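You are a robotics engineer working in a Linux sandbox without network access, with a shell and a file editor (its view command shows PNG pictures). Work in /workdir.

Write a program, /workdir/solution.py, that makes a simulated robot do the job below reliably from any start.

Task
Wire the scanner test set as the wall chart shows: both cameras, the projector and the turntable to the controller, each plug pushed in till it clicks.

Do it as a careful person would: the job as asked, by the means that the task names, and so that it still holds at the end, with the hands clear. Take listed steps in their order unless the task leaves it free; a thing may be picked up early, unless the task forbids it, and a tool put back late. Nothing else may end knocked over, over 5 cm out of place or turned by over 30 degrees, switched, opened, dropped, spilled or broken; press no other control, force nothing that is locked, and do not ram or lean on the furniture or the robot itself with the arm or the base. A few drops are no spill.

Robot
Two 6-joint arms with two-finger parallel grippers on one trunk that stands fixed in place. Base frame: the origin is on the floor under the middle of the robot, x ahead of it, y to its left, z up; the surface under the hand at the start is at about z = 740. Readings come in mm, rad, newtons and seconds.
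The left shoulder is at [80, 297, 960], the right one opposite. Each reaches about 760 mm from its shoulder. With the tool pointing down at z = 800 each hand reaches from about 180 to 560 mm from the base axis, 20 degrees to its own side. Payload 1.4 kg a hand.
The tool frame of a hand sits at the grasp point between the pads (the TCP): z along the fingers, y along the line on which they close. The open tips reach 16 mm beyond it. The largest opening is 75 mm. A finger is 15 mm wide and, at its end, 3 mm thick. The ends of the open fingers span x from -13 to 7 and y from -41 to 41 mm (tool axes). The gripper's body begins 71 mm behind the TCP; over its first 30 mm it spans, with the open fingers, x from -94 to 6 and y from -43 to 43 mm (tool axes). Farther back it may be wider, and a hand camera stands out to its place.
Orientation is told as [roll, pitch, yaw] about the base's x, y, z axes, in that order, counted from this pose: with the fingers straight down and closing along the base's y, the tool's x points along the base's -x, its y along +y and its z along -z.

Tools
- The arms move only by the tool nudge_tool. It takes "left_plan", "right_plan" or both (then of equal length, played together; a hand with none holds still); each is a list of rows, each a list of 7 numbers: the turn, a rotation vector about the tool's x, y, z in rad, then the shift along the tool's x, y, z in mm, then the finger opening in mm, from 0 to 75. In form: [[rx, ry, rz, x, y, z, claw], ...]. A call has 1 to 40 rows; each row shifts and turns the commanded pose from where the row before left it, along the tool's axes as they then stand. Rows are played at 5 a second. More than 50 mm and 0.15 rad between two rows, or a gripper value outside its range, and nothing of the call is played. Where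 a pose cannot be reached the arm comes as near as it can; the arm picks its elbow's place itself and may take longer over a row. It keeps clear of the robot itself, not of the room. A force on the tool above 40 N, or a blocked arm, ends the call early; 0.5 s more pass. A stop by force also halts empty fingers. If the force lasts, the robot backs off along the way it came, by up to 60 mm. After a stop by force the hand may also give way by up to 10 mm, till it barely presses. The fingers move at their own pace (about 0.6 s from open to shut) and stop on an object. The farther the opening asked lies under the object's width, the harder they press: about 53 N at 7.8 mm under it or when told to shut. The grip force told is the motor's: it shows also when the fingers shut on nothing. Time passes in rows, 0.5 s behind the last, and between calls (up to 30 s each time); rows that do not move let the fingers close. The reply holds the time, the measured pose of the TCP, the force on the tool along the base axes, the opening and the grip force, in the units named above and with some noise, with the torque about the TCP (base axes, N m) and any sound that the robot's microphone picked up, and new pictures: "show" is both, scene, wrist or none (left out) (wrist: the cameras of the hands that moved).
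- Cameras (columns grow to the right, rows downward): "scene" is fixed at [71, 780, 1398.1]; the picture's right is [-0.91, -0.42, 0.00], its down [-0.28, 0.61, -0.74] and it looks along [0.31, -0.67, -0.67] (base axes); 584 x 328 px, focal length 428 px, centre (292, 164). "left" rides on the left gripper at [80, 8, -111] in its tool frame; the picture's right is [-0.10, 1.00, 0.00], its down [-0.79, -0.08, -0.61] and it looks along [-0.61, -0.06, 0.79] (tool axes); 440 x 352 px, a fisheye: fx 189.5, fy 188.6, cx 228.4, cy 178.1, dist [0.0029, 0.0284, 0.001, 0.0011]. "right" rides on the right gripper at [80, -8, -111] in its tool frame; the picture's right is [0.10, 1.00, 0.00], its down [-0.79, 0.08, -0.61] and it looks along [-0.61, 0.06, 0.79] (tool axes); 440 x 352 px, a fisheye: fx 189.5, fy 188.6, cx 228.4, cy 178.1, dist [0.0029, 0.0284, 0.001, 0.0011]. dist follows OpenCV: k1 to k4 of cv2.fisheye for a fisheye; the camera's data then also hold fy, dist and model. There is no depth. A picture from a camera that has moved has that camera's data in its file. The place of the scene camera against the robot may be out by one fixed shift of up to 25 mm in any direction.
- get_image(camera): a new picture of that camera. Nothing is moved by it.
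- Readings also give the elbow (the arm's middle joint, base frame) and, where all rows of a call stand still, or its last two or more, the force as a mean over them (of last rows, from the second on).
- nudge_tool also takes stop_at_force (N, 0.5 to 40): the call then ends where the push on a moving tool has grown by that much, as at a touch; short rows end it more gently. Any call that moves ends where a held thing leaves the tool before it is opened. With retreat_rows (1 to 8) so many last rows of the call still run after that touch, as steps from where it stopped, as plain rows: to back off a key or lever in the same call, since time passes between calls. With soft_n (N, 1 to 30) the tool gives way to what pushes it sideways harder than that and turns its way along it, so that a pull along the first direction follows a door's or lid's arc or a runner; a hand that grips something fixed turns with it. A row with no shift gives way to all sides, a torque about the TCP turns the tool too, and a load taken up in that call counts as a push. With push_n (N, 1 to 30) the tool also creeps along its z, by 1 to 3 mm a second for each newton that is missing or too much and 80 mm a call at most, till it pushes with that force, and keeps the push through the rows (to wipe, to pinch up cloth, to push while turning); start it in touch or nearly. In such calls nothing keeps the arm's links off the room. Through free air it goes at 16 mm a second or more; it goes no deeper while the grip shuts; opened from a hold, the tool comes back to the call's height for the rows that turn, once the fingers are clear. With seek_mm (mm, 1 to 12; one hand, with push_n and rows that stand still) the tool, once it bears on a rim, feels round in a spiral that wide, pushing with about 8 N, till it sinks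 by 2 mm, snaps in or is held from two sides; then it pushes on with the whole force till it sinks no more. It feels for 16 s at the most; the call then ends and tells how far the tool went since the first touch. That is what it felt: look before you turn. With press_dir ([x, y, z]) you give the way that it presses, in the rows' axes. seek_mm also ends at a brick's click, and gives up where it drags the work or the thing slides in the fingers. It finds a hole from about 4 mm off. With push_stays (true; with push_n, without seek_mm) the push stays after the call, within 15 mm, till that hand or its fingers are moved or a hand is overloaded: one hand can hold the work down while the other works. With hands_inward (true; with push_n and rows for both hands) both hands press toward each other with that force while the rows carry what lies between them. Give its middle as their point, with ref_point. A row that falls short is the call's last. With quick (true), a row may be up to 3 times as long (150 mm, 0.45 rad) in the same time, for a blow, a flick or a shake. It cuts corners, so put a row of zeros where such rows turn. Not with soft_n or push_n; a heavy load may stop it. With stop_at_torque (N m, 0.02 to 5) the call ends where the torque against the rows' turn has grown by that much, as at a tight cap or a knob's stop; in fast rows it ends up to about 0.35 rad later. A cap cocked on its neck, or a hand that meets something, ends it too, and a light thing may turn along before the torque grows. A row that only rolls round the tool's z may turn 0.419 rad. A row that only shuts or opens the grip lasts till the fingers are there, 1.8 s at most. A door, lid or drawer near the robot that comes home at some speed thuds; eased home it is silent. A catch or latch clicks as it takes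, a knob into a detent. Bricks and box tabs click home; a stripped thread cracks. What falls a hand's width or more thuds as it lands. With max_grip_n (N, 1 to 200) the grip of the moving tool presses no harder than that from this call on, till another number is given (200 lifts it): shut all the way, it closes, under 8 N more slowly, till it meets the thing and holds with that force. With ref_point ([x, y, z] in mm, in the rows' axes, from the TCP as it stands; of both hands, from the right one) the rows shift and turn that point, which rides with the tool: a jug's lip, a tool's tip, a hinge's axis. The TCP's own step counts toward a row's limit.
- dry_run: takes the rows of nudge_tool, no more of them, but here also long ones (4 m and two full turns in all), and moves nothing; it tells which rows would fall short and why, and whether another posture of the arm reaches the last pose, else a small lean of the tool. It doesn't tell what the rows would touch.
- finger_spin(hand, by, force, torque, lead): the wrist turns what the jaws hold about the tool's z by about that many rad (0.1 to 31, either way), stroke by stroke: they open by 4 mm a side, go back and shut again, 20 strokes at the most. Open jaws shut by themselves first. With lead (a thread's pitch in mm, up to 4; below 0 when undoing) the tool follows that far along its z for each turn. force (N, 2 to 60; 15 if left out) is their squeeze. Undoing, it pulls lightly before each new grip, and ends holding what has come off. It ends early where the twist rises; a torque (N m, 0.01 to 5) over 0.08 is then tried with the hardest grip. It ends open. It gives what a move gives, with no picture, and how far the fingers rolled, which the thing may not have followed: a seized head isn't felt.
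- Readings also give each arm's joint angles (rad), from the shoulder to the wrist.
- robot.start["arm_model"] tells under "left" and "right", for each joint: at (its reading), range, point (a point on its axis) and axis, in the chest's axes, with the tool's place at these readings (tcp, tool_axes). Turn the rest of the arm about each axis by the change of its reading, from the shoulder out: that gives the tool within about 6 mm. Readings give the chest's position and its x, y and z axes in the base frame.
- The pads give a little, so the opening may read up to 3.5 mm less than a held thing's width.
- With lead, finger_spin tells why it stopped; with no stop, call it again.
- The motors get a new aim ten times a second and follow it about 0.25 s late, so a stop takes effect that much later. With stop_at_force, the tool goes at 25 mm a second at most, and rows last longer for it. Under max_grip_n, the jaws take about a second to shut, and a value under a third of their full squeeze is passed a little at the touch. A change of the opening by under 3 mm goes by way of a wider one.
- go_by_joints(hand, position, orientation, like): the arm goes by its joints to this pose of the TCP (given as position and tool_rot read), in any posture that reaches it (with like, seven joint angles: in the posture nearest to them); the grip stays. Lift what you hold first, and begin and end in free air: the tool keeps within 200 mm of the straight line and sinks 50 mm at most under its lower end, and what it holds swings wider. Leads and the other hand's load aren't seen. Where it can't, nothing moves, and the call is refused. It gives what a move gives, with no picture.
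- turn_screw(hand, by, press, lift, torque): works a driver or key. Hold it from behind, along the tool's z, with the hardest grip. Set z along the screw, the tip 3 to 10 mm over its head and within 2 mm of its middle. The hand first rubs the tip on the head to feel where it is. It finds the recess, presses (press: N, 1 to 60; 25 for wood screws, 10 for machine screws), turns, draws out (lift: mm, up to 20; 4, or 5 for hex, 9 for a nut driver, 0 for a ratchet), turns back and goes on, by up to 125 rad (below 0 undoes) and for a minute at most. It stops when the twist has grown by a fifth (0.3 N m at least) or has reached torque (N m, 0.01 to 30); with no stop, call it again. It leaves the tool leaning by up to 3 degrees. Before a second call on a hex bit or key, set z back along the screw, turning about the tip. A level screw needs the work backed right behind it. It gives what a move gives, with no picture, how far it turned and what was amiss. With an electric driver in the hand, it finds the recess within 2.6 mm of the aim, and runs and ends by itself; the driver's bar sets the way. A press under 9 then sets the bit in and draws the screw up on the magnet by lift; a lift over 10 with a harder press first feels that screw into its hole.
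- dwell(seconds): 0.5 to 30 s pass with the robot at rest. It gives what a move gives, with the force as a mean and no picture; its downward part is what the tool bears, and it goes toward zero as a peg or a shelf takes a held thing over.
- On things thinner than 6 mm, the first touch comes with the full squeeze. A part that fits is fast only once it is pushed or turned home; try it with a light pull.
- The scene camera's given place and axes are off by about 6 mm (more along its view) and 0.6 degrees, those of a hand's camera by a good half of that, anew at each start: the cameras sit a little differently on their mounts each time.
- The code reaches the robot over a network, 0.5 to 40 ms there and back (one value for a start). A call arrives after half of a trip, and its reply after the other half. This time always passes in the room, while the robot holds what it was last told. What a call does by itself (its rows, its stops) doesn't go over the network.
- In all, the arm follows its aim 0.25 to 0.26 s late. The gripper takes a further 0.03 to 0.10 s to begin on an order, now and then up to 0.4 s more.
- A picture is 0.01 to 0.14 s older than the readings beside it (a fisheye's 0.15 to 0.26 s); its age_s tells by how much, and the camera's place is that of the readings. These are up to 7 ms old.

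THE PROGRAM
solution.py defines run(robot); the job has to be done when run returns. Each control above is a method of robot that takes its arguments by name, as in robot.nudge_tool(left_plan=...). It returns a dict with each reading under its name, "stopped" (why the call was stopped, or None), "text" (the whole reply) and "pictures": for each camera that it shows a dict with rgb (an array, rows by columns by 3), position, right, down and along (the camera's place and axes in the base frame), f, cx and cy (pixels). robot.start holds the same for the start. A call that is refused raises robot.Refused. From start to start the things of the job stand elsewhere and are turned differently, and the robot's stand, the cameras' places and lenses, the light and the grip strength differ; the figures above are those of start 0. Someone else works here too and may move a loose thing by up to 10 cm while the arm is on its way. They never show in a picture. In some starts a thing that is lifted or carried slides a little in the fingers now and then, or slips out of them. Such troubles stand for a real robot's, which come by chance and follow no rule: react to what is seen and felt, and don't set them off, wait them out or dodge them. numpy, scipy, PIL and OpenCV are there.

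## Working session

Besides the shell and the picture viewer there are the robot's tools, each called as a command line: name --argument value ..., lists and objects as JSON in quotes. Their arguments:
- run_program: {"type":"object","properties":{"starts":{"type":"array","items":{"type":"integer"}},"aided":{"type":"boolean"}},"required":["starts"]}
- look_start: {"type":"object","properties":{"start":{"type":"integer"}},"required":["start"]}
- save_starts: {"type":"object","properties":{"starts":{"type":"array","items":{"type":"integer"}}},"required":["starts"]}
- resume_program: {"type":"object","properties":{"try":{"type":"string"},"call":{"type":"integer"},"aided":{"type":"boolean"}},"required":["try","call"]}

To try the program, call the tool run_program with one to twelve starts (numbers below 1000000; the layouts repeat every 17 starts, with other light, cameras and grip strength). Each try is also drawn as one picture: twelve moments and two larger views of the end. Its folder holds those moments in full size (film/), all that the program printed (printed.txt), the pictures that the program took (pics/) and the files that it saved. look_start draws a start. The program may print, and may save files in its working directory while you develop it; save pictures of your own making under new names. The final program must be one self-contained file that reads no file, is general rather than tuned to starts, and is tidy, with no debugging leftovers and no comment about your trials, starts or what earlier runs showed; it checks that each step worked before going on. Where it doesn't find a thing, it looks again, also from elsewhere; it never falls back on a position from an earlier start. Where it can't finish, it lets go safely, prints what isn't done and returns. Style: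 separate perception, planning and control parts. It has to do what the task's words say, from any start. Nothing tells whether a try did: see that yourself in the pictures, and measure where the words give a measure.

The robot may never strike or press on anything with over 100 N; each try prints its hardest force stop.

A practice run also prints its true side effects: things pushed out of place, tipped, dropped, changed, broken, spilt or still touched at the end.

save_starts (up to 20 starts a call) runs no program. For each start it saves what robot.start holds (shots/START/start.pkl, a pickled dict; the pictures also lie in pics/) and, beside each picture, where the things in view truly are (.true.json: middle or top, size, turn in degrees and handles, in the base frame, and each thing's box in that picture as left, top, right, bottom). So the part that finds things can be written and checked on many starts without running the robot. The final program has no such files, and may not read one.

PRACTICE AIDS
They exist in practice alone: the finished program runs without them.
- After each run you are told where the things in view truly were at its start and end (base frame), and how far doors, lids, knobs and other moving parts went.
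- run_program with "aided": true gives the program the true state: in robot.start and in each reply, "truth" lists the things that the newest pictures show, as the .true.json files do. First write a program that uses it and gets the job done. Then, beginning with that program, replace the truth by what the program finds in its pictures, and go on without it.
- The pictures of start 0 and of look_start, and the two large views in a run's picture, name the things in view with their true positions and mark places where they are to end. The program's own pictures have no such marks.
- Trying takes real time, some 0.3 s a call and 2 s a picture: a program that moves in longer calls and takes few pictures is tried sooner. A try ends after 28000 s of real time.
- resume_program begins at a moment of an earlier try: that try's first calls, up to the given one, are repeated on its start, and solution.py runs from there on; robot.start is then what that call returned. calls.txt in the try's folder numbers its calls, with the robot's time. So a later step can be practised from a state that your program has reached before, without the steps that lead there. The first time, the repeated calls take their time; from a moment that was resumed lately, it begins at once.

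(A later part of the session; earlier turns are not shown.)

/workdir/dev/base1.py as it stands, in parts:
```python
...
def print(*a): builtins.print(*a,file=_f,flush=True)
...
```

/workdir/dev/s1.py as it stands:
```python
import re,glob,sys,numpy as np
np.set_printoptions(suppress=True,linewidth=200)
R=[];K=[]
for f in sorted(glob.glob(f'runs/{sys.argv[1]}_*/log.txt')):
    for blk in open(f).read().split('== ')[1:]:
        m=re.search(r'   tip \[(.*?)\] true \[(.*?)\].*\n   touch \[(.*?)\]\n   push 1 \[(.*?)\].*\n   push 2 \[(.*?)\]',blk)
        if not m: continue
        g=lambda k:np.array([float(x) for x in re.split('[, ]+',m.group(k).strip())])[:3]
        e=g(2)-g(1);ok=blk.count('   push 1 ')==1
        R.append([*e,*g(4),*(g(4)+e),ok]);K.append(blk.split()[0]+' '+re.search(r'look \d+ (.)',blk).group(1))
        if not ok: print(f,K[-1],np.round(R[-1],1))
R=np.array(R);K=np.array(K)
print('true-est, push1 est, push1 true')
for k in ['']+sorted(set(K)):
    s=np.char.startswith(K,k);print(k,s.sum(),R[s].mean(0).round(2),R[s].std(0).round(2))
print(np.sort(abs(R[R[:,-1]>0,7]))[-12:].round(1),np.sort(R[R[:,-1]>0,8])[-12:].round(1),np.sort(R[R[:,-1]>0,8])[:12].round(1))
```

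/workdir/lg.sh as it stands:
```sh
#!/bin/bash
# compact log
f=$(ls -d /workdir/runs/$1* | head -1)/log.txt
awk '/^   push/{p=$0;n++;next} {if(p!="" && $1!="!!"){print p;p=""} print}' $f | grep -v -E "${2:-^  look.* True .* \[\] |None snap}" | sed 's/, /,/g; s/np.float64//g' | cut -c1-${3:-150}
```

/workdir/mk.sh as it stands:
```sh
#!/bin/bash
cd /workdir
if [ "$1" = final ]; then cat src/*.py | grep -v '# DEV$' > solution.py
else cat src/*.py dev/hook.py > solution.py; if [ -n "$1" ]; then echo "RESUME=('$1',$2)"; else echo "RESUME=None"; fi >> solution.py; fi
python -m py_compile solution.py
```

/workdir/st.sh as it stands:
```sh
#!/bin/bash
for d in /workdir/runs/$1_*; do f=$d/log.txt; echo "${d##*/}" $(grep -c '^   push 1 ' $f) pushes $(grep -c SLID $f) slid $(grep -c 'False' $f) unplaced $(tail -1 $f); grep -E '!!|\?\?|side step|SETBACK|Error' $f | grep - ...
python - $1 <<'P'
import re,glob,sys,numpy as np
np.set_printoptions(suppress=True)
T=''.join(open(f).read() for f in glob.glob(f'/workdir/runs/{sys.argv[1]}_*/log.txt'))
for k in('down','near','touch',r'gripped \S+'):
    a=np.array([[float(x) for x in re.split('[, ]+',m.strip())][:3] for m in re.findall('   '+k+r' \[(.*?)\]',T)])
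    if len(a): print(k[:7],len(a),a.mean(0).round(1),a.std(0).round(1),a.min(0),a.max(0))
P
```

View /workdir/v/a.png

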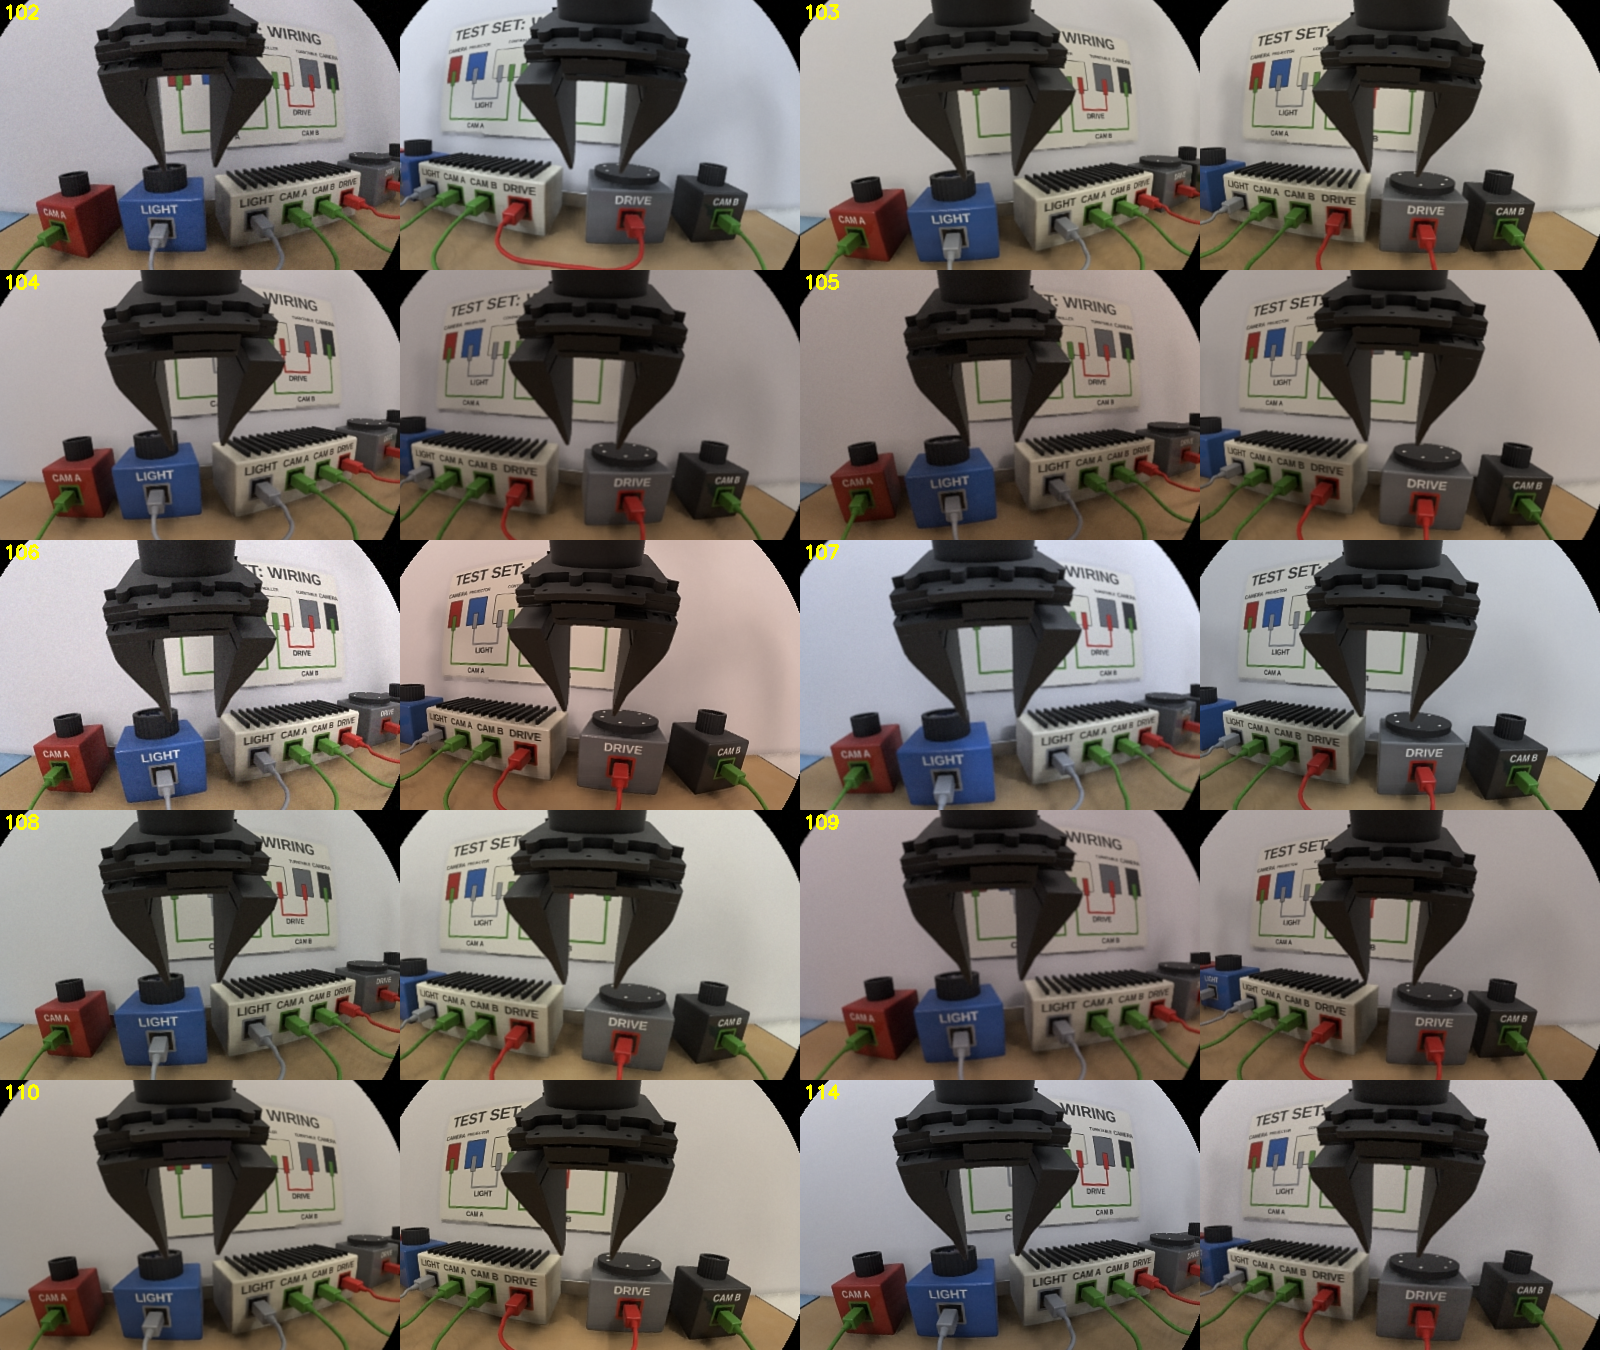

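View /workdir/runs/021_start102/film.png

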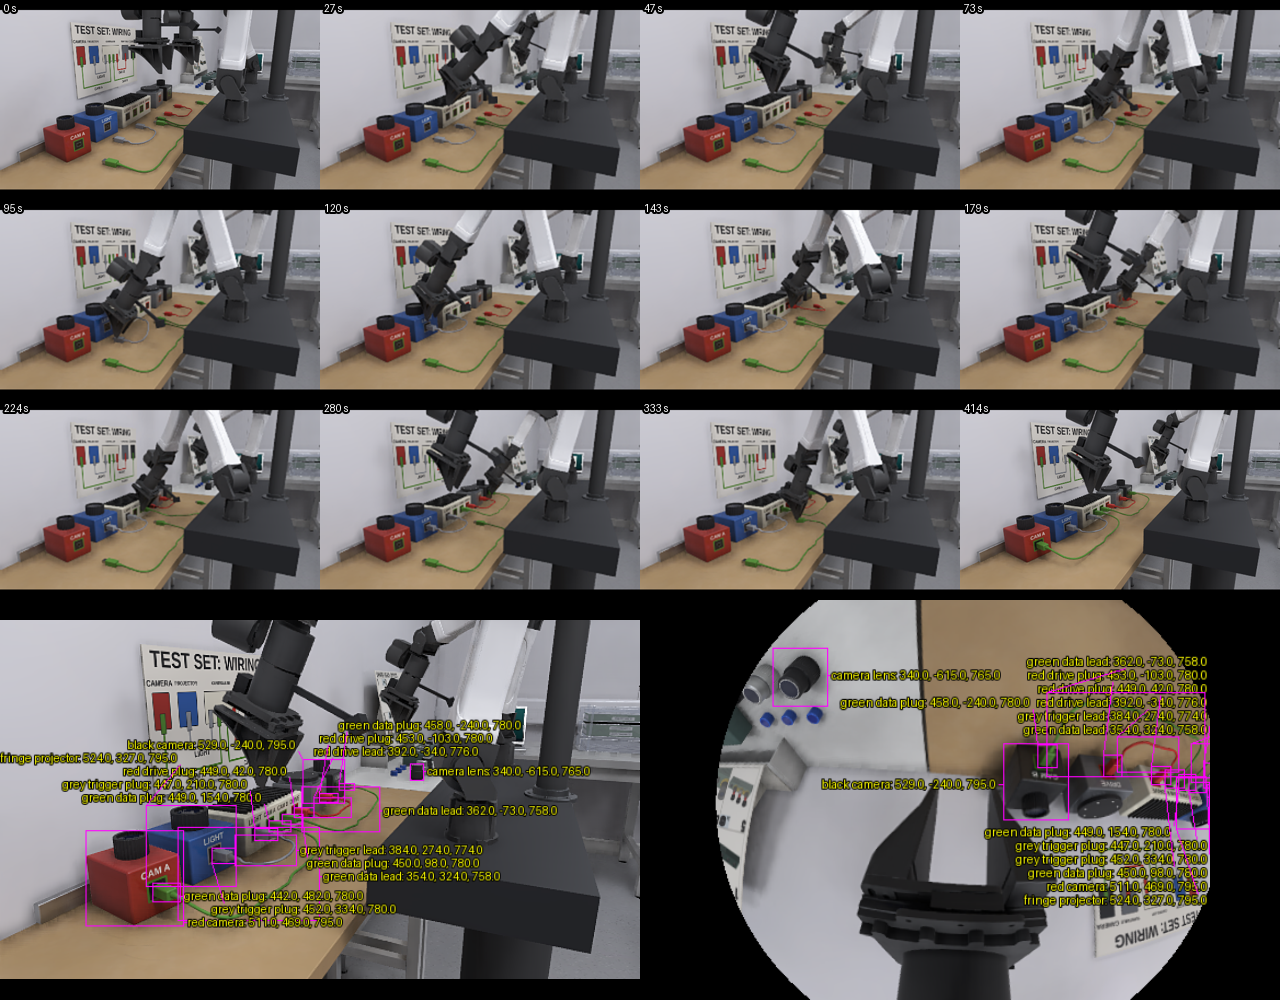

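```bash
cd /workdir && python - <<'P'
L=[l.split() for l in open('runs/021_start102/calls.txt') if l[0].isdigit()]
t=0;out=[]
for l in L:
    n,tt,name=int(l[0]),float(l[1]),l[3]
    if n>=185: out.append(f"{n}{dict(nudge_tool='n',get_image='I',dry_run='d',go_by_joints='J')[name]}"+(f":{tt-t:.1f}" if name=='nudge_tool' else ''))
    t=tt
print(' '.join(out))
P
ls runs/021_start102/pics/*.png | tail -36 | xargs -n1 basename | tr '\n' ' '
```

```text
185I 186n:2.2 187I 188n:1.8 189n:0.8 190n:0.7 191n:0.7 192n:0.8 193n:0.7 194n:0.7 195n:0.7 196n:0.8 197n:1.3 198n:1.3 199n:1.1 200n:1.8 201I 202n:3.4 203J 204d 205d 206d 207d 208n:3.4 209J 210I 211d 212n:3.6 213J 214I 215d 216d 217d 218d 219d 220d 221d 222n:3.5 223J 224n:1.5 225I 226n:2.4 227n:1.1 228I 229n:3.2 230n:1.4 231n:1.3 232n:1.1 233n:1.8 234d 235n:3.3 236J 237I 238d 239n:1.5 240I 241n:2.5 242n:1.1 243I 244n:3.0 245I 246n:2.0 247I 248n:1.7 249n:0.8 250n:0.7 251n:0.7 252n:0.8 253n:0.7 254n:0.7 255n:0.8 256n:1.4 257n:1.3 258n:1.1 259n:1.8 260I 261n:2.8 262J 263d 264n:3.2 265J 266I 267d 268n:1.5 269I 270n:3.4 271n:1.1 272I 273n:3.0 274I 275n:2.2 276I 277n:1.6 278n:0.7 279n:0.7 280n:0.8 281n:0.7 282n:0.7 283n:0.8 284n:0.7 285n:1.2 286n:1.3 287I 288n:1.4 289n:0.9 290n:0.7 291n:0.9 292n:0.7 293n:0.7 294n:0.7 295n:0.8 296n:0.7 297n:0.7 298n:0.8 299n:1.3 300I 301n:1.1 302n:0.7 303n:1.6 304J 305n:1.5 306I 307n:4.1 308n:1.4 309n:1.3 310n:1.1 311n:1.8 312d 313n:1.7 314J 315I 316d 317n:1.6 318I 319n:2.4 320n:1.1 321I 322n:3.0 323I 324n:2.2 325I 326n:1.6 327n:0.8 328n:0.7 329n:0.8 330n:1.0 331n:0.7 332n:0.9 333n:0.8 334n:0.7 335n:1.3 336n:1.4 337n:1.1 338n:1.7 339I 340d 341n:4.0 342J 343I 344d 345n:1.5 346I 347n:2.4 348n:1.1 349I 350n:3.0 351I 352n:3.1 353n:1.0 354n:0.9 355I 356n:2.5 357n:0.7 358n:0.7 359n:0.7 360n:0.8 361n:0.7 362n:0.7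 363n:0.8 364n:1.3 365n:1.3 366n:1.1 367n:1.8 368I 369n:2.8 370J 371I 372n:2.7 373J 374n:3.3 375J 376I 377n:4.4 378J
211_left.png 213_left.png 216_left.png 231_left.png 240_right.png 245_right.png 256_right.png 259_right.png 269_right.png 272_right.png 276_right.png 278_right.png 280_right.png 294_right.png 300_left.png 303_left.png 307_left.png 309_left.png 311_left.png 323_left.png 336_left.png 342_left.png 352_left.png 355_left.png 358_left.png 360_left.png 363_left.png 377_left.png 381_left.png 385_left.png 388_left.png 390_left.png 394_left.png 408_left.png 411_left.png 416_right.png 
```

```bash
cd /workdir && python - <<'P'
import cv2,numpy as np
T=[]
for n in (303,307,309,311,323,336,342,352):
    im=cv2.imread(f'runs/021_start102/pics/{n}_left.png')[::-1,::-1][110:270,130:300].copy();im=cv2.resize(im,None,fx=2.2,fy=2.2,interpolation=cv2.INTER_CUBIC);cv2.putText(im,str(n),(3,18),0,.6,(0,255,255),2);T.append(im)
cv2.imwrite('v/a.png',np.vstack([np.hstack(T[:4]),np.hstack(T[4:])]))
P
./mk.sh
```

```text
(no output)
```

View /workdir/v/a.png

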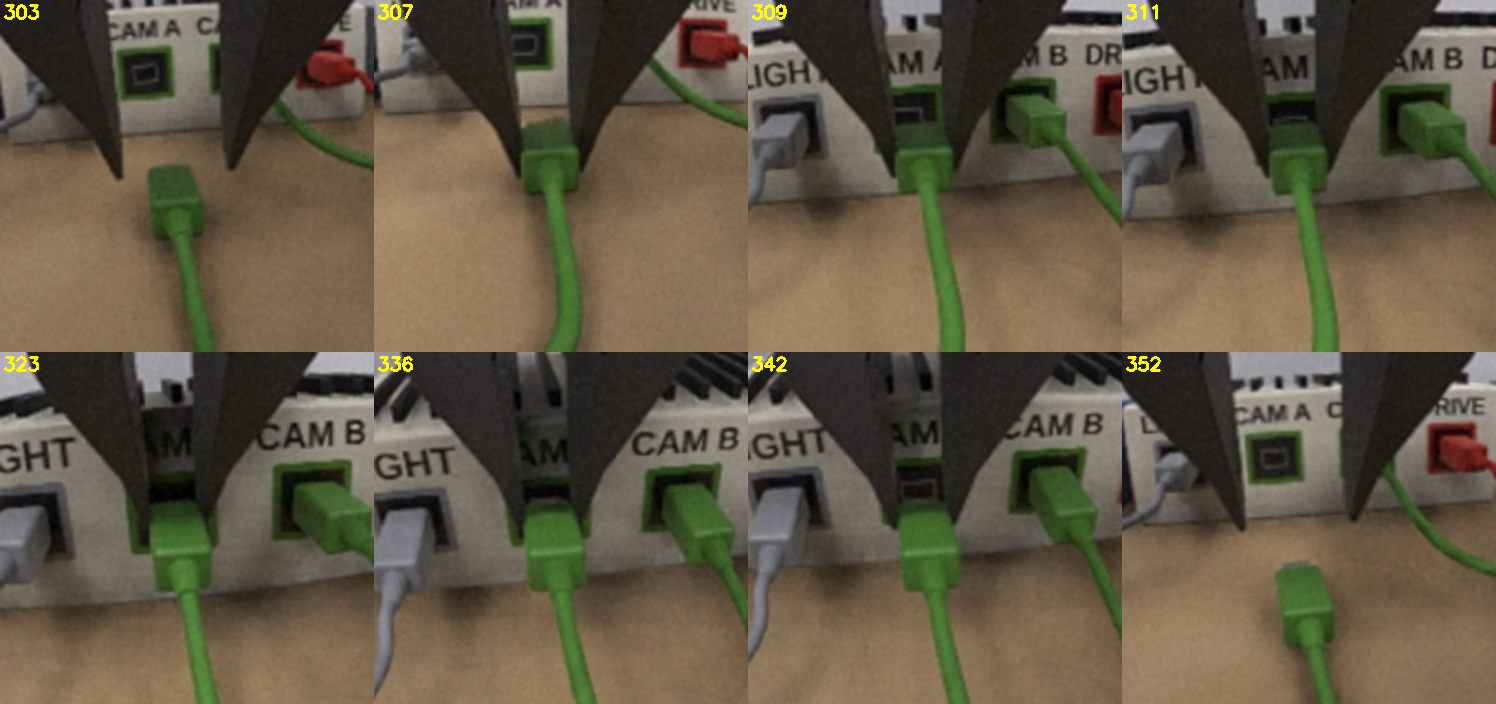

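run_program --starts '[102,111,112,113,115,116,117,118]' --aided true

```text
start 102: the program ran to its end; ended at 357 s after 324 calls; force stops 0; side effects: none; picture: runs/022_start102/film.png
truly, at the start (base frame, mm): green data lead middle [253.0, 310.0, 743.0]; green data plug middle [355.0, 146.0, 748.0], turned -89.0 degrees; green data plug middle [347.0, 478.0, 748.0], turned -89.0 degrees; grey trigger lead middle [347.0, 279.0, 744.0]; grey trigger plug middle [410.0, 210.0, 748.0], turned -91.0 degrees; grey trigger plug middle [411.0, 346.0, 748.0], turned -91.0 degrees; red drive lead middle [310.0, -44.0, 744.0]; red drive plug middle [371.0, 26.0, 748.0], turned -88.0 degrees; red drive plug middle [375.0, -110.0, 748.0], turned -88.0 degrees; green data lead middle [235.0, -33.0, 743.0]; green data plug middle [370.0, 104.0, 748.0], turned -104.0 degrees; green data plug middle [290.0, -218.0, 748.0], turned -104.0 degrees; fringe projector middle [524.0, 327.0, 795.0], turned -96.0 degrees; small turntable middle [525.0, -97.0, 787.0], turned -85.0 degrees; scan controller middle [520.0, 127.0, 784.0], turned -89.0 degrees; red camera middle [511.0, 469.0, 795.0], turned -101.0 degrees
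truly, at the end (base frame, mm): green data lead middle [354.0, 324.0, 758.0]; green data plug middle [449.0, 154.0, 780.0], turned -89.0 degrees; green data plug middle [442.0, 482.0, 780.0], turned -101.0 degrees; grey trigger lead middle [384.0, 275.0, 775.0]; grey trigger plug middle [447.0, 210.0, 780.0], turned -89.0 degrees; grey trigger plug middle [452.0, 334.0, 780.0], turned -96.0 degrees; red drive lead middle [391.0, -34.0, 776.0]; red drive plug middle [449.0, 42.0, 780.0], turned -89.0 degrees; red drive plug middle [453.0, -104.0, 780.0], turned -85.0 degrees; green data lead middle [362.0, -73.0, 758.0]; green data plug middle [450.0, 98.0, 780.0], turned -89.0 degrees; green data plug middle [458.0, -241.0, 780.0], turned -89.0 degrees; red camera middle [511.0, 469.0, 795.0], turned -101.0 degrees; fringe projector middle [524.0, 327.0, 795.0], turned -96.0 degrees; black camera middle [529.0, -240.0, 795.0], turned -90.0 degrees; camera lens middle [340.0, -615.0, 765.0], turned -90.0 degrees
All eight plugs are home.

start 111: the program ran to its end; ended at 336 s after 315 calls; force stops 0; side effects: none; picture: runs/022_start111/film.png
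truly, at the start (base frame, mm): green data lead middle [272.0, 231.0, 743.0]; green data plug middle [346.0, 53.0, 748.0], turned -98.0 degrees; green data plug middle [392.0, 381.0, 748.0], turned -98.0 degrees; grey trigger lead middle [302.0, 191.0, 744.0]; grey trigger plug middle [359.0, 118.0, 748.0], turned -95.0 degrees; grey trigger plug middle [371.0, 253.0, 748.0], turned -95.0 degrees; red drive lead middle [318.0, -134.0, 744.0]; red drive plug middle [392.0, -78.0, 748.0], turned -100.0 degrees; red drive plug middle [368.0, -212.0, 748.0], turned -100.0 degrees; green data lead middle [231.0, -145.0, 743.0]; green data plug middle [346.0, 10.0, 748.0], turned -96.0 degrees; green data plug middle [311.0, -321.0, 748.0], turned -96.0 degrees; small turntable middle [506.0, -206.0, 787.0], turned -89.0 degrees; fringe projector middle [516.0, 233.0, 795.0], turned -81.0 degrees; scan controller middle [518.0, 15.0, 784.0], turned -95.0 degrees; black camera middle [525.0, -325.0, 795.0], turned -89.0 degrees
truly, at the end (base frame, mm): green data lead middle [352.0, 210.0, 758.0]; green data plug middle [453.0, 42.0, 780.0], turned -92.0 degrees; green data plug middle [441.0, 375.0, 780.0], turned -91.0 degrees; grey trigger lead middle [382.0, 155.0, 773.0]; grey trigger plug middle [452.0, 97.0, 780.0], turned -90.0 degrees; grey trigger plug middle [444.0, 222.0, 780.0], turned -82.0 degrees; red drive lead middle [379.0, -137.0, 775.0]; red drive plug middle [449.0, -70.0, 780.0], turned -92.0 degrees; red drive plug middle [434.0, -207.0, 780.0], turned -89.0 degrees; green data lead middle [351.0, -171.0, 758.0]; green data plug middle [452.0, -15.0, 780.0], turned -90.0 degrees; green data plug middle [454.0, -326.0, 780.0], turned -88.0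 degrees; red camera middle [511.0, 374.0, 795.0], turned -91.0 degrees; black camera middle [525.0, -325.0, 795.0], turned -89.0 degrees; fringe projector middle [516.0, 233.0, 795.0], turned -81.0 degrees; small turntable middle [506.0, -206.0, 787.0], turned -89.0 degrees
All eight plugs are home.

start 112: the program ran to its end; ended at 365 s after 350 calls; force stops 0; side effects: none; picture: runs/022_start112/film.png
truly, at the start (base frame, mm): green data lead middle [234.0, 235.0, 743.0]; green data plug middle [324.0, 65.0, 748.0], turned -93.0 degrees; green data plug middle [339.0, 396.0, 748.0], turned -93.0 degrees; grey trigger lead middle [297.0, 208.0, 744.0]; grey trigger plug middle [354.0, 135.0, 748.0], turned -95.0 degrees; grey trigger plug middle [367.0, 270.0, 748.0], turned -95.0 degrees; red drive lead middle [309.0, -92.0, 744.0]; red drive plug middle [387.0, -43.0, 748.0], turned -105.0 degrees; red drive plug middle [352.0, -174.0, 748.0], turned -105.0 degrees; green data lead middle [289.0, -156.0, 743.0]; green data plug middle [388.0, 9.0, 748.0], turned -91.0 degrees; green data plug middle [385.0, -323.0, 748.0], turned -91.0 degrees; scan controller middle [516.0, 76.0, 784.0], turned -90.0 degrees; small turntable middle [518.0, -146.0, 787.0], turned -97.0 degrees; fringe projector middle [507.0, 300.0, 795.0], turned -93.0 degrees; black camera middle [506.0, -286.0, 795.0], turned -93.0 degrees
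truly, at the end (base frame, mm): green data lead middle [338.0, 260.0, 758.0]; green data plug middle [445.0, 104.0, 780.0], turned -91.0 degrees; green data plug middle [439.0, 415.0, 780.0], turned -90.0 degrees; grey trigger lead middle [377.0, 233.0, 774.0]; grey trigger plug middle [444.0, 161.0, 780.0], turned -92.0 degrees; grey trigger plug middle [434.0, 303.0, 780.0], turned -92.0 degrees; red drive lead middle [379.0, -69.0, 774.0]; red drive plug middle [443.0, -8.0, 780.0], turned -91.0 degrees; red drive plug middle [446.0, -137.0, 780.0], turned -97.0 degrees; green data lead middle [344.0, -115.0, 757.0]; green data plug middle [445.0, 48.0, 780.0], turned -90.0 degrees; green data plug middle [436.0, -283.0, 780.0], turned -92.0 degrees; red camera middle [509.0, 415.0, 795.0], turned -90.0 degrees; fringe projector middle [507.0, 300.0, 795.0], turned -93.0 degrees; black camera middle [506.0, -286.0, 795.0], turned -93.0 degrees; camera lens middle [340.0, -665.0, 765.0], turned -90.0 degrees
All eight plugs are home.

start 113: the program ran to its end; ended at 328 s after 289 calls; force stops 0; side effects: none; picture: runs/022_start113/film.png
truly, at the start (base frame, mm): green data lead middle [316.0, 276.0, 743.0]; green data plug middle [394.0, 99.0, 748.0], turned -97.0 degrees; green data plug middle [433.0, 429.0, 748.0], turned -97.0 degrees; grey trigger lead middle [364.0, 212.0, 744.0]; grey trigger plug middle [446.0, 167.0, 748.0], turned -72.0 degrees; grey trigger plug middle [404.0, 296.0, 748.0], turned -72.0 degrees; red drive lead middle [362.0, -76.0, 744.0]; red drive plug middle [416.0, 0.0, 748.0], turned -82.0 degrees; red drive plug middle [434.0, -135.0, 748.0], turned -82.0 degrees; green data lead middle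 [336.0, -117.0, 743.0]; green data plug middle [419.0, 57.0, 748.0], turned -85.0 degrees; green data plug middle [449.0, -274.0, 748.0], turned -85.0 degrees; small turntable middle [557.0, -136.0, 787.0], turned -85.0 degrees; scan controller middle [562.0, 65.0, 784.0], turned -92.0 degrees; fringe projector middle [570.0, 284.0, 795.0], turned -97.0 degrees; black camera middle [575.0, -271.0, 795.0], turned -84.0 degrees
truly, at the end (base frame, mm): green data lead middle [398.0, 262.0, 758.0]; green data plug middle [494.0, 97.0, 780.0], turned -93.0 degrees; green data plug middle [503.0, 420.0, 780.0], turned -90.0 degrees; grey trigger lead middle [434.0, 227.0, 775.0]; grey trigger plug middle [494.0, 153.0, 780.0], turned -93.0 degrees; grey trigger plug middle [498.0, 292.0, 780.0], turned -96.0 degrees; red drive lead middle [422.0, -80.0, 775.0]; red drive plug middle [486.0, -15.0, 780.0], turned -93.0 degrees; red drive plug middle [485.0, -143.0, 780.0], turned -85.0 degrees; green data lead middle [403.0, -123.0, 757.0]; green data plug middle [491.0, 41.0, 780.0], turned -93.0 degrees; green data plug middle [505.0, -279.0, 780.0], turned -83.0 degrees; red camera middle [573.0, 421.0, 795.0], turned -90.0 degrees; fringe projector middle [570.0, 284.0, 795.0], turned -97.0 degrees; black camera middle [575.0, -271.0, 795.0], turned -84.0 degrees; camera lens middle [390.0, -665.0, 765.0], turned -90.0 degrees
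All eight plugs are home.

start 115: the program ran to its end; ended at 372 s after 334 calls; force stops 0; side effects: none; picture: runs/022_start115/film.png
truly, at the start (base frame, mm): green data lead middle [248.0, 211.0, 743.0]; green data plug middle [307.0, 28.0, 748.0], turned -103.0 degrees; green data plug middle [380.0, 352.0, 748.0], turned -103.0 degrees; grey trigger lead middle [335.0, 254.0, 744.0]; grey trigger plug middle [358.0, 163.0, 748.0], turned -119.0 degrees; grey trigger plug middle [424.0, 282.0, 748.0], turned -119.0 degrees; red drive lead middle [332.0, -174.0, 744.0]; red drive plug middle [403.0, -114.0, 748.0], turned -97.0 degrees; red drive plug middle [386.0, -249.0, 748.0], turned -97.0 degrees; green data lead middle [283.0, -151.0, 743.0]; green data plug middle [403.0, 20.0, 748.0], turned -98.0 degrees; green data plug middle [359.0, -309.0, 748.0], turned -97.0 degrees; small turntable middle [513.0, -198.0, 787.0], turned -87.0 degrees; scan controller middle [507.0, 24.0, 784.0], turned -91.0 degrees; fringe projector middle [527.0, 243.0, 795.0], turned -94.0 degrees; black camera middle [523.0, -318.0, 795.0], turned -94.0 degrees
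truly, at the end (base frame, mm): green data lead middle [350.0, 220.0, 758.0]; green data plug middle [437.0, 54.0, 780.0], turned -91.0 degrees; green data plug middle [459.0, 380.0, 780.0], turned -91.0 degrees; grey trigger lead middle [383.0, 183.0, 775.0]; grey trigger plug middle [437.0, 110.0, 780.0], turned -91.0 degrees; grey trigger plug middle [455.0, 248.0, 780.0], turned -93.0 degrees; red drive lead middle [377.0, -132.0, 775.0]; red drive plug middle [433.0, -58.0, 780.0], turned -91.0 degrees; red drive plug middle [440.0, -202.0, 780.0], turned -87.0 degrees; green data lead middle [342.0, -176.0, 758.0]; green data plug middle [436.0, -2.0, 780.0], turned -92.0 degrees; green data plug middle [452.0, -314.0, 780.0], turned -92.0 degrees; black camera middle [523.0, -318.0, 795.0], turned -94.0 degrees; red camera middle [529.0, 380.0, 795.0], turned -90.0 degrees; small turntable middle [513.0, -198.0, 787.0], turned -87.0 degrees; fringe projector middle [527.0, 243.0, 795.0], turned -94.0 degrees
All eight plugs are home.

start 116: the program ran to its end; ended at 367 s after 324 calls; force stops 0; side effects: none; picture: runs/022_start116/film.png
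truly, at the start (base frame, mm): green data lead middle [256.0, 202.0, 741.0]; green data plug middle [324.0, 23.0, 748.0], turned -99.0 degrees; green data plug middle [381.0, 349.0, 748.0], turned -100.0 degrees; grey trigger lead middle [367.0, 150.0, 744.0]; grey trigger plug middle [450.0, 106.0, 748.0], turned -71.0 degrees; grey trigger plug middle [406.0, 235.0, 748.0], turned -71.0 degrees; red drive lead middle [343.0, -152.0, 744.0]; red drive plug middle [389.0, -71.0, 748.0], turned -77.0 degrees; red drive plug middle [420.0, -204.0, 748.0], turned -77.0 degrees; green data lead middle [326.0, -133.0, 743.0]; green data plug middle [457.0, 9.0, 748.0], turned -103.0 degrees; green data plug middle [386.0, -316.0, 748.0], turned -102.0 degrees; fringe projector middle [574.0, 223.0, 795.0], turned -92.0 degrees; scan controller middle [569.0, 23.0, 784.0], turned -85.0 degrees; small turntable middle [572.0, -186.0, 787.0], turned -92.0 degrees; red camera middle [579.0, 381.0, 795.0], turned -90.0 degrees
truly, at the end (base frame, mm): green data lead middle [411.0, 210.0, 758.0]; green data plug middle [496.0, 44.0, 780.0], turned -85.0 degrees; green data plug middle [508.0, 382.0, 780.0], turned -90.0 degrees; grey trigger lead middle [430.0, 162.0, 777.0]; grey trigger plug middle [489.0, 100.0, 780.0], turned -85.0 degrees; grey trigger plug middle [501.0, 225.0, 781.0], turned -92.0 degrees; red drive lead middle [435.0, -127.0, 770.0]; red drive plug middle [505.0, -67.0, 780.0], turned -85.0 degrees; red drive plug middle [500.0, -184.0, 780.0], turned -91.0 degrees; green data lead middle [426.0, -209.0, 761.0]; green data plug middle [508.0, -340.0, 780.0], turned -90.0 degrees; green data plug middle [499.0, -13.0, 780.0], turned -81.0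 degrees; red camera middle [579.0, 381.0, 795.0], turned -90.0 degrees; black camera middle [579.0, -340.0, 795.0], turned -90.0 degrees; fringe projector middle [574.0, 223.0, 795.0], turned -92.0 degrees; small turntable middle [572.0, -186.0, 787.0], turned -92.0 degrees
All eight plugs are home.

start 117: the program ran to its end; ended at 351 s after 326 calls; force stops 0; side effects: none; picture: runs/022_start117/film.png
truly, at the start (base frame, mm): green data lead middle [297.0, 221.0, 743.0]; green data plug middle [396.0, 55.0, 748.0], turned -90.0 degrees; green data plug middle [394.0, 387.0, 748.0], turned -90.0 degrees; grey trigger lead middle [330.0, 241.0, 744.0]; grey trigger plug middle [372.0, 157.0, 748.0], turned -106.0 degrees; grey trigger plug middle [410.0, 288.0, 748.0], turned -106.0 degrees; red drive lead middle [304.0, -147.0, 744.0]; red drive plug middle [351.0, -67.0, 748.0], turned -77.0 degrees; red drive plug middle [381.0, -200.0, 748.0], turned -77.0 degrees; green data lead middle [268.0, -145.0, 743.0]; green data plug middle [414.0, -18.0, 748.0], turned -108.0 degrees; green data plug middle [309.0, -333.0, 748.0], turned -108.0 degrees; small turntable middle [503.0, -175.0, 787.0], turned -90.0 degrees; scan controller middle [521.0, 24.0, 784.0], turned -92.0 degrees; fringe projector middle [515.0, 235.0, 795.0], turned -89.0 degrees; black camera middle [529.0, -340.0, 795.0], turned -90.0 degrees
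truly, at the end (base frame, mm): green data lead middle [347.0, 210.0, 758.0]; green data plug middle [451.0, 54.0, 780.0], turned -91.0 degrees; green data plug middle [451.0, 365.0, 780.0], turned -90.0 degrees; grey trigger lead middle [381.0, 171.0, 774.0]; grey trigger plug middle [451.0, 109.0, 780.0], turned -91.0 degrees; grey trigger plug middle [442.0, 235.0, 780.0], turned -90.0 degrees; red drive lead middle [373.0, -114.0, 773.0]; red drive plug middle [446.0, -58.0, 780.0], turned -92.0 degrees; red drive plug middle [431.0, -176.0, 780.0], turned -89.0 degrees; green data lead middle [362.0, -173.0, 758.0]; green data plug middle [450.0, -3.0, 780.0], turned -90.0 degrees; green data plug middle [459.0, -341.0, 780.0], turned -89.0 degrees; red camera middle [522.0, 364.0, 795.0], turned -90.0 degrees; black camera middle [529.0, -340.0, 795.0], turned -90.0 degrees; fringe projector middle [515.0, 235.0, 795.0], turned -89.0 degrees; small turntable middle [503.0, -175.0, 787.0], turned -90.0 degrees
All eight plugs are home.

start 118: the program ran to its end; ended at 327 s after 293 calls; force stops 0; side effects: none; picture: runs/022_start118/film.png
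truly, at the start (base frame, mm): green data lead middle [269.0, 87.0, 743.0]; green data plug middle [378.0, -73.0, 748.0], turned -86.0 degrees; green data plug middle [356.0, 259.0, 748.0], turned -86.0 degrees; grey trigger lead middle [394.0, 127.0, 744.0]; grey trigger plug middle [464.0, 66.0, 748.0], turned -84.0 degrees; grey trigger plug middle [450.0, 202.0, 748.0], turned -84.0 degrees; red drive lead middle [340.0, -239.0, 744.0]; red drive plug middle [413.0, -182.0, 748.0], turned -99.0 degrees; red drive plug middle [392.0, -316.0, 748.0], turned -99.0 degrees; green data lead middle [322.0, -289.0, 743.0]; green data plug middle [424.0, -125.0, 748.0], turned -91.0 degrees; green data plug middle [417.0, -457.0, 748.0], turned -91.0 degrees; small turntable middle [578.0, -302.0, 787.0], turned -90.0 degrees; scan controller middle [572.0, -84.0, 784.0], turned -90.0 degrees; fringe projector middle [566.0, 133.0, 795.0], turned -87.0 degrees; black camera middle [572.0, -442.0, 795.0], turned -90.0 degrees
truly, at the end (base frame, mm): green data lead middle [397.0, 95.0, 758.0]; green data plug middle [501.0, -56.0, 780.0], turned -89.0 degrees; green data plug middle [503.0, 261.0, 780.0], turned -80.0 degrees; grey trigger lead middle [431.0, 62.0, 773.0]; grey trigger plug middle [499.0, 0.0, 780.0], turned -90.0 degrees; grey trigger plug middle [494.0, 128.0, 780.0], turned -87.0 degrees; red drive lead middle [439.0, -236.0, 775.0]; red drive plug middle [499.0, -168.0, 780.0], turned -90.0 degrees; red drive plug middle [506.0, -303.0, 780.0], turned -89.0 degrees; green data lead middle [405.0, -279.0, 757.0]; green data plug middle [501.0, -113.0, 780.0], turned -89.0 degrees; green data plug middle [502.0, -443.0, 780.0], turned -89.0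 degrees; black camera middle [573.0, -442.0, 795.0], turned -90.0 degrees; small turntable middle [578.0, -302.0, 787.0], turned -90.0 degrees; red camera middle [573.0, 273.0, 795.0], turned -80.0 degrees; fringe projector middle [566.0, 133.0, 795.0], turned -87.0 degrees
All eight plugs are home.
```

```bash
cd /workdir && ./st.sh 022; python dev/s1.py 022 | head -5; ./lg.sh 022_start116 '^  look.* True |None snap|follow|down|near|touch|anchor' 230 | grep -v -E '^   tip' | head -60
```

```text
022_start102 8 pushes 0 slid 0 unplaced real 466 cpu 24
022_start111 8 pushes 0 slid 0 unplaced real 448 cpu 19
022_start112 8 pushes 0 slid 0 unplaced real 485 cpu 19
022_start113 8 pushes 0 slid 0 unplaced real 435 cpu 25
022_start115 8 pushes 0 slid 0 unplaced real 488 cpu 26
022_start116 8 pushes 0 slid 0 unplaced real 499 cpu 19
022_start117 8 pushes 0 slid 0 unplaced real 466 cpu 18
022_start118 8 pushes 0 slid 0 unplaced real 448 cpu 23
down 71 [0.3 0.  0.4] [1.8 1.2 1. ] [-7.5 -3.1 -1.6] [3.7 2.5 5.7]
near 66 [-5.8  0.2 -0.7] [1.1 1.  1. ] [-8.4 -2.  -2.3] [-2.2  3.1  3.9]
touch 64 [-1.4 -0.1 -0.6] [1.2 0.8 0.9] [-4.3 -2.1 -2.9] [1.8 1.3 2.2]
gripped 71 [-0.9  0.  -0.3] [1.2 0.  0.8] [-2.8  0.  -4.3] [5.3 0.  1.2]
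true-est, push1 est, push1 true
 64 [ 0.18 -0.16  0.36  0.8   0.17  0.29  0.99  0.    0.65  1.  ] [1.32 0.74 0.78 1.16 0.99 1.22 1.1  1.17 1.25 0.  ]
green l 19 [0.45 0.08 0.11 0.91 0.14 0.61 1.36 0.22 0.72 1.  ] [1.51 0.63 0.75 1.26 0.73 0.99 1.26 0.93 1.06 0.  ]
green r 13 [ 0.62 -0.58  0.39  1.06  0.25  0.41  1.68 -0.32  0.8   1.  ] [1.21 0.66 0.7  1.28 0.86 0.98 0.89 1.   1.14 0.  ]
grey l 16 [-0.12  0.1   0.41  0.48 -0.46  0.35  0.35 -0.36  0.76  1.  ] [1.37 0.74 1.04 0.95 1.13 1.67 0.83 1.54 1.67 0.  ]
green [(0.94,'371,350,-10'),(0.9,'382,-316,-12'),(0.81,'317,21,-10'),(0.74,'449,8,-19')]
grey [(0.78,'401,237,25'),(0.77,'444,107,19'),(0.62,'231,139,74'),(0.58,'233,57,-84'),(0.57,'232,-161,-91'),(0.54,'235,-513,-88'),(0.51,'228,-282,-52'),(0.51,'237,-347,76')]
red [(0.94,'385,-72,13'),(0.82,'417,-203,15')]
pairing [7.5]
pairing [7.3]
pairing [37.1 48.7]
== grey plug for LIGHT on the controller 444,107,19 call 44
   locate 444,107,19 [(0.94,'444,107,19'),(0.94,'399,237,15')]
   gripped 17.2 [-1.4,0.0,-0.1,0.0,0.2,0.0] est [-29.0,15.1,-31.6,-0.1,-1.3,12.7] true [-30.6,14.2,-32.0,0.0,0.0,13.0]
   push 12.5 [14.1,2.1,0.9,0.1,-0.6,0.6] [-22.2   4.5   3.1] 17.2
   seated? LIGHT controller 0.65 [-0.2,-0.1,-0.0,-0.0,0.1,0.2]
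== grey plug for LIGHT on the projector 399,237,15 call 72
   locate 399,237,15 [(0.88,'401,237,27')]
   gripped 17.2 [-1.7,0.0,-0.5,0.0,0.0,0.0] est [-88.1,17.8,-32.3,-0.8,-0.1,28.5] true [-87.2,17.6,-32.0,0.0,0.0,29.0]
   push 9 [8.7,-0.1,2.8,-0.1,-0.6,0.1] [-20.1   1.5   8.8] 17.2
   seated? LIGHT projector 0.86 [0.1,-0.2,0.0,-0.1,0.4,0.5]
== green plug for CAM B on the controller 382,-316,-12 call 98
   locate 382,-316,-12 [(0.96,'383,-315,-13')]
   gripped 17.2 [0.1,0.0,0.1,0.0,-0.1,0.0] est [-129.2,-301.0,-31.9,0.1,-1.0,-17.6] true [-128.6,-302.5,-32.0,0.0,0.0,-17.0]
   push 12.5 [17.7,-1.6,1.3,-0.2,-0.6,-0.4] [-23.9  -8.4   2.7] 17.2
   seated? CAM B controller 0.88 [-0.1,0.1,0.0,0.0,0.2,0.4]
== green plug for CAM B on the black camera 449,8,-19 call 128
   locate 449,8,-19 [(0.87,'456,4,-7')]
   gripped 16.9 [5.3,0.0,-4.3,0.0,-0.6,0.0] est [-28.7,331.6,-31.7,-1.2,-0.1,-8.3] true [-35.9,330.4,-31.0,0.0,0.0,-9.0]
   push 12.5 [16.7,1.0,1.9,0.1,-0.6,0.3] [-20.9   0.3   0.6] 16.7
   seated? CAM B black camera 0.88 [-0.6,-0.1,0.0,0.2,-0.0,-0.5]
== red plug for DRIVE on the controller 385,-72,13 call 159
   locate 385,-72,13 [(0.96,'386,-68,13'),(0.86,'417,-202,15')]
   gripped 17.2 [-1.4,0.0,-0.7,0.0,0.2,0.0] est [-105.8,9.2,-32.3,-0.2,-0.4,6.0] true [-104.8,7.9,-31.5,0.1,-1.0,6.0]
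   push 12.5 [12.8,-1.1,0.0,-0.2,-0.5,-0.1] [-21.1  -5.5  -0.6] 17.2
   seated? DRIVE controller 0.81 [-0.7,0.0,-0.0,0.1,-0.0,0.5]
== red plug for DRIVE on the turntable 417,-202,15 call 188
   locate 417,-202,15 [(0.83,'425,-217,-26')]
   locate 425,-217,-26 [(0.96,'425,-218,-25')]
   gripped 17.2 [-2.6,0.0,-1.6,0.0,0.4,0.0] est [-63.2,-47.2,-32.7,-0.4,-0.2,-25.1] true [-62.2,-48.4,-32.0,0.0,0.0,-24.0]
   push 12.5 [12.2,-0.3,1.6,0.2,-0.6,-0.3] [-18.5  -2.4   0.6] 17.2
   seated? DRIVE turntable 0.86 [-0.9,-0.1,-0.0,0.2,0.0,0.3]
== green plug for CAM A on the controller 317,21,-10 call 220
   locate 317,21,-10 [(0.93,'310,29,-8')]
   locate 310,29,-8 [(0.93,'310,29,-7')]
   lay at 358,29,6 grasp pitch 10
   gripped 16.9 [-1.8,0.0,-0.7,0.0,0.5,0.0] est [-168.7,-8.1,-32.2,-0.8,-0.2,-13.4] true [-168.0,-9.7,-32.0,0.0,0.0,-13.0]
== green plug for CAM A on the controller 359,28,6 call 256
   locate 359,28,6 [(0.94,'357,24,-2'),(0.68,'371,355,-8')]
   gripped 17.2 [-0.3,0.0,0.3,0.0,-0.2,0.0] est [-121.9,-14.0,-32.1,-1.5,-0.0,-7.3] true [-120.0,-14.3,-31.0,0.0,0.0,-6.0]
   push 12.5 [15.8,2.5,2.0,0.5,-0.7,0.1] [-21.9   4.2   3.9] 17.2
   seated? CAM A controller 0.8 [-0.6,-0.1,-0.0,0.0,-0.4,0.1]
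== green plug for CAM A on the red camera 371,350,-10 call 284
   locate 371,350,-10 [(0.91,'370,350,0')]
   gripped 17.2 [-0.9,0.0,0.3,0.0,-0.2,0.0] est [-114.1,-32.7,-32.2,-2.3,-0.4,1.2] true [-112.5,-30.5,-31.5,0.0,-1.0,1.0]
   push 11 [13.6,-0.4,1.9,-0.3,-0.3,-0.2] [-23.5  -1.1   7.4] 17.2
   seated? CAM A red camera 0.93 [-0.7,0.3,0.1,0.2,-0.6,0.4]
   seated? LIGHT controller 0.56 [-1.0,-0.0,-0.0,-0.0,-0.7,-0.4]
   seated? LIGHT projector 0.85 [0.7,0.2,0.0,-0.0,0.6,-0.3]
   seated? CAM A controller 0.81 [-0.9,-0.2,0.2,0.1,0.1,0.4]
   seated? CAM A red camera 0.68 [-1.4,0.2,0.2,-0.1,-0.0,-0.3]
   seated? CAM B controller 0.74 [-1.1,-0.0,-0.1,-0.1,0.2,1.0]
   seated? CAM B black camera 0.8 [-0.9,-0.1,0.1,0.2,0.5,-0.1]
   seated? DRIVE controller 0.79 [-1.3,0.2,0.1,0.1,-0.2,-0.2]
   seated? DRIVE turntable 0.8 [-0.5,0.2,-0.1,-0.1,0.1,-0.3]
```

```bash
cd /workdir && sed -n '/^== /,$p' runs/022_start111/log.txt | grep -E '^==|push (9|1[1-7])|seated\?' | sed 's/, /,/g' | cut -c1-110 | head -24
```

```text
== grey plug for LIGHT on the controller 378,117,-2 call 44
   push 9 [8.0,-0.2,0.1,0.1,-0.2,0.0] [-17.2   4.3   1.9] 17.1
   push 11 [13.2,0.3,0.4,-0.0,-0.2,0.3] [-17.    4.2   0. ] 17.1
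   seated? LIGHT controller 0.68 [-0.1,0.2,-0.1,0.0,-0.1,-0.2]
== grey plug for LIGHT on the projector 384,255,-6 call 71
   push 9 [4.3,-0.8,0.8,-0.1,-0.4,-0.0] [-13.7   0.1  -0.7] 17.1
   push 11 [6.4,-0.3,1.1,-0.1,-0.5,0.1] [-20.3   0.3   2.5] 17.1
   push 12.5 [10.9,-0.1,1.3,-0.4,-0.5,0.4] [-21.5   0.2   0.2] 17.1
   seated? LIGHT projector 0.82 [-0.6,0.7,0.0,0.3,-0.1,-0.2]
== red plug for DRIVE on the controller 404,-80,-9 call 103
   push 9 [8.5,0.1,-0.2,-0.0,-0.1,-0.1] [-16.9  -4.4   0.6] 17.1
   push 11 [9.3,0.5,-0.1,-0.1,-0.0,-0.0] [-19.   -4.7   0.6] 17.1
   push 12.5 [14.6,-1.0,0.4,0.2,-0.5,-0.3] [-14.9  -1.1  -1.3] 17.1
   push 14 [22.7,-3.6,0.4,0.0,-0.8,-0.6] [-20.6  -4.8   0. ] 17.1
   seated? DRIVE controller 0.82 [-0.7,0.9,-0.1,-0.2,-0.2,-2.1]
== red plug for DRIVE on the turntable 379,-213,-8 call 135
   push 9 [5.8,0.6,0.4,0.4,-0.5,-0.3] [-15.2  -1.4  -0.7] 17.1
   push 11 [7.7,0.5,0.7,-0.0,-0.6,0.3] [-18.9   0.2   0.4] 17.1
   push 12.5 [12.0,0.6,1.0,-0.1,-0.6,0.3] [-20.4  -0.1   0.2] 17.1
   seated? DRIVE turntable 0.84 [-0.7,-0.1,-0.0,0.2,-0.3,0.0]
== green plug for CAM B on the controller 358,10,-7 call 163
   push 9 [11.1,0.5,1.0,0.0,-0.2,-0.0] [-16.6  -5.4   2.1] 17.1
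   push 11 [12.3,0.5,1.4,-0.0,-0.3,-0.1] [-18.3  -4.3   1.2] 17.1
   push 12.5 [13.1,0.5,1.4,0.0,-0.3,-0.0] [-18.9  -4.5   1.2] 17.1
```

```bash
cd /workdir && cat > solution.py <<'P'
def run(robot):
    print({k:v for k,v in robot.start.items() if 'stop' in k or k in('heard','left_width','left_gripper_force','left_contact_force','time_s')})
P
```

```text
(no output)
```

resume_program --try "021_start102" --call 285

```text
start 102: the program ran to its end; ended at 312 s after 0 calls; force stops 1, the hardest at 40 N; side effects: ts cam a lead a is still touched; picture: runs/023_start102/film.png
truly, at the start (base frame, mm): green data lead middle [253.0, 310.0, 743.0]; green data plug middle [355.0, 146.0, 748.0], turned -89.0 degrees; green data plug middle [347.0, 478.0, 748.0], turned -89.0 degrees; grey trigger lead middle [347.0, 279.0, 744.0]; grey trigger plug middle [410.0, 210.0, 748.0], turned -91.0 degrees; grey trigger plug middle [411.0, 346.0, 748.0], turned -91.0 degrees; red drive lead middle [310.0, -44.0, 744.0]; red drive plug middle [371.0, 26.0, 748.0], turned -88.0 degrees; red drive plug middle [375.0, -110.0, 748.0], turned -88.0 degrees; green data lead middle [235.0, -33.0, 743.0]; green data plug middle [370.0, 104.0, 748.0], turned -104.0 degrees; green data plug middle [290.0, -218.0, 748.0], turned -104.0 degrees; fringe projector middle [524.0, 327.0, 795.0], turned -96.0 degrees; small turntable middle [525.0, -97.0, 787.0], turned -85.0 degrees; scan controller middle [520.0, 127.0, 784.0], turned -89.0 degrees; red camera middle [511.0, 469.0, 795.0], turned -101.0 degrees
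truly, at the end (base frame, mm): green data lead middle [301.0, 308.0, 748.0]; green data plug middle [445.0, 154.0, 777.0], turned -89.0 degrees; green data plug middle [347.0, 478.0, 748.0], turned -87.0 degrees; grey trigger lead middle [384.0, 274.0, 774.0]; grey trigger plug middle [447.0, 210.0, 780.0], turned -88.0 degrees; grey trigger plug middle [452.0, 334.0, 780.0], turned -96.0 degrees; red drive lead middle [392.0, -34.0, 776.0]; red drive plug middle [449.0, 42.0, 780.0], turned -89.0 degrees; red drive plug middle [453.0, -103.0, 780.0], turned -85.0 degrees; green data lead middle [362.0, -73.0, 758.0]; green data plug middle [450.0, 98.0, 780.0], turned -89.0 degrees; green data plug middle [458.0, -240.0, 780.0], turned -89.0 degrees; scan controller middle [520.0, 127.0, 784.0], turned -89.0 degrees; fringe projector middle [524.0, 327.0, 795.0], turned -96.0 degrees; small turntable middle [525.0, -97.0, 787.0], turned -85.0 degrees; black camera middle [529.0, -240.0, 795.0], turned -90.0 degrees
{'stopped': 'stopped in row 1 (left hand): the force on the tool passed its limit at 40 N (the readings are from after the stop); the commanded pose is now the measured one', 'time_s': 311.7, 'left_contact_force': [-2.1, 0.0, 4.2], 'left_width': 16.8, 'left_gripper_force': 52.7, 'stops so far': '1, the hardest at 40 N', 'stopped in row 1 (left hand)': 'the force on the tool passed its limit at 40 N (the readings are from after the stop); the commanded pose is now the measured one'}
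```

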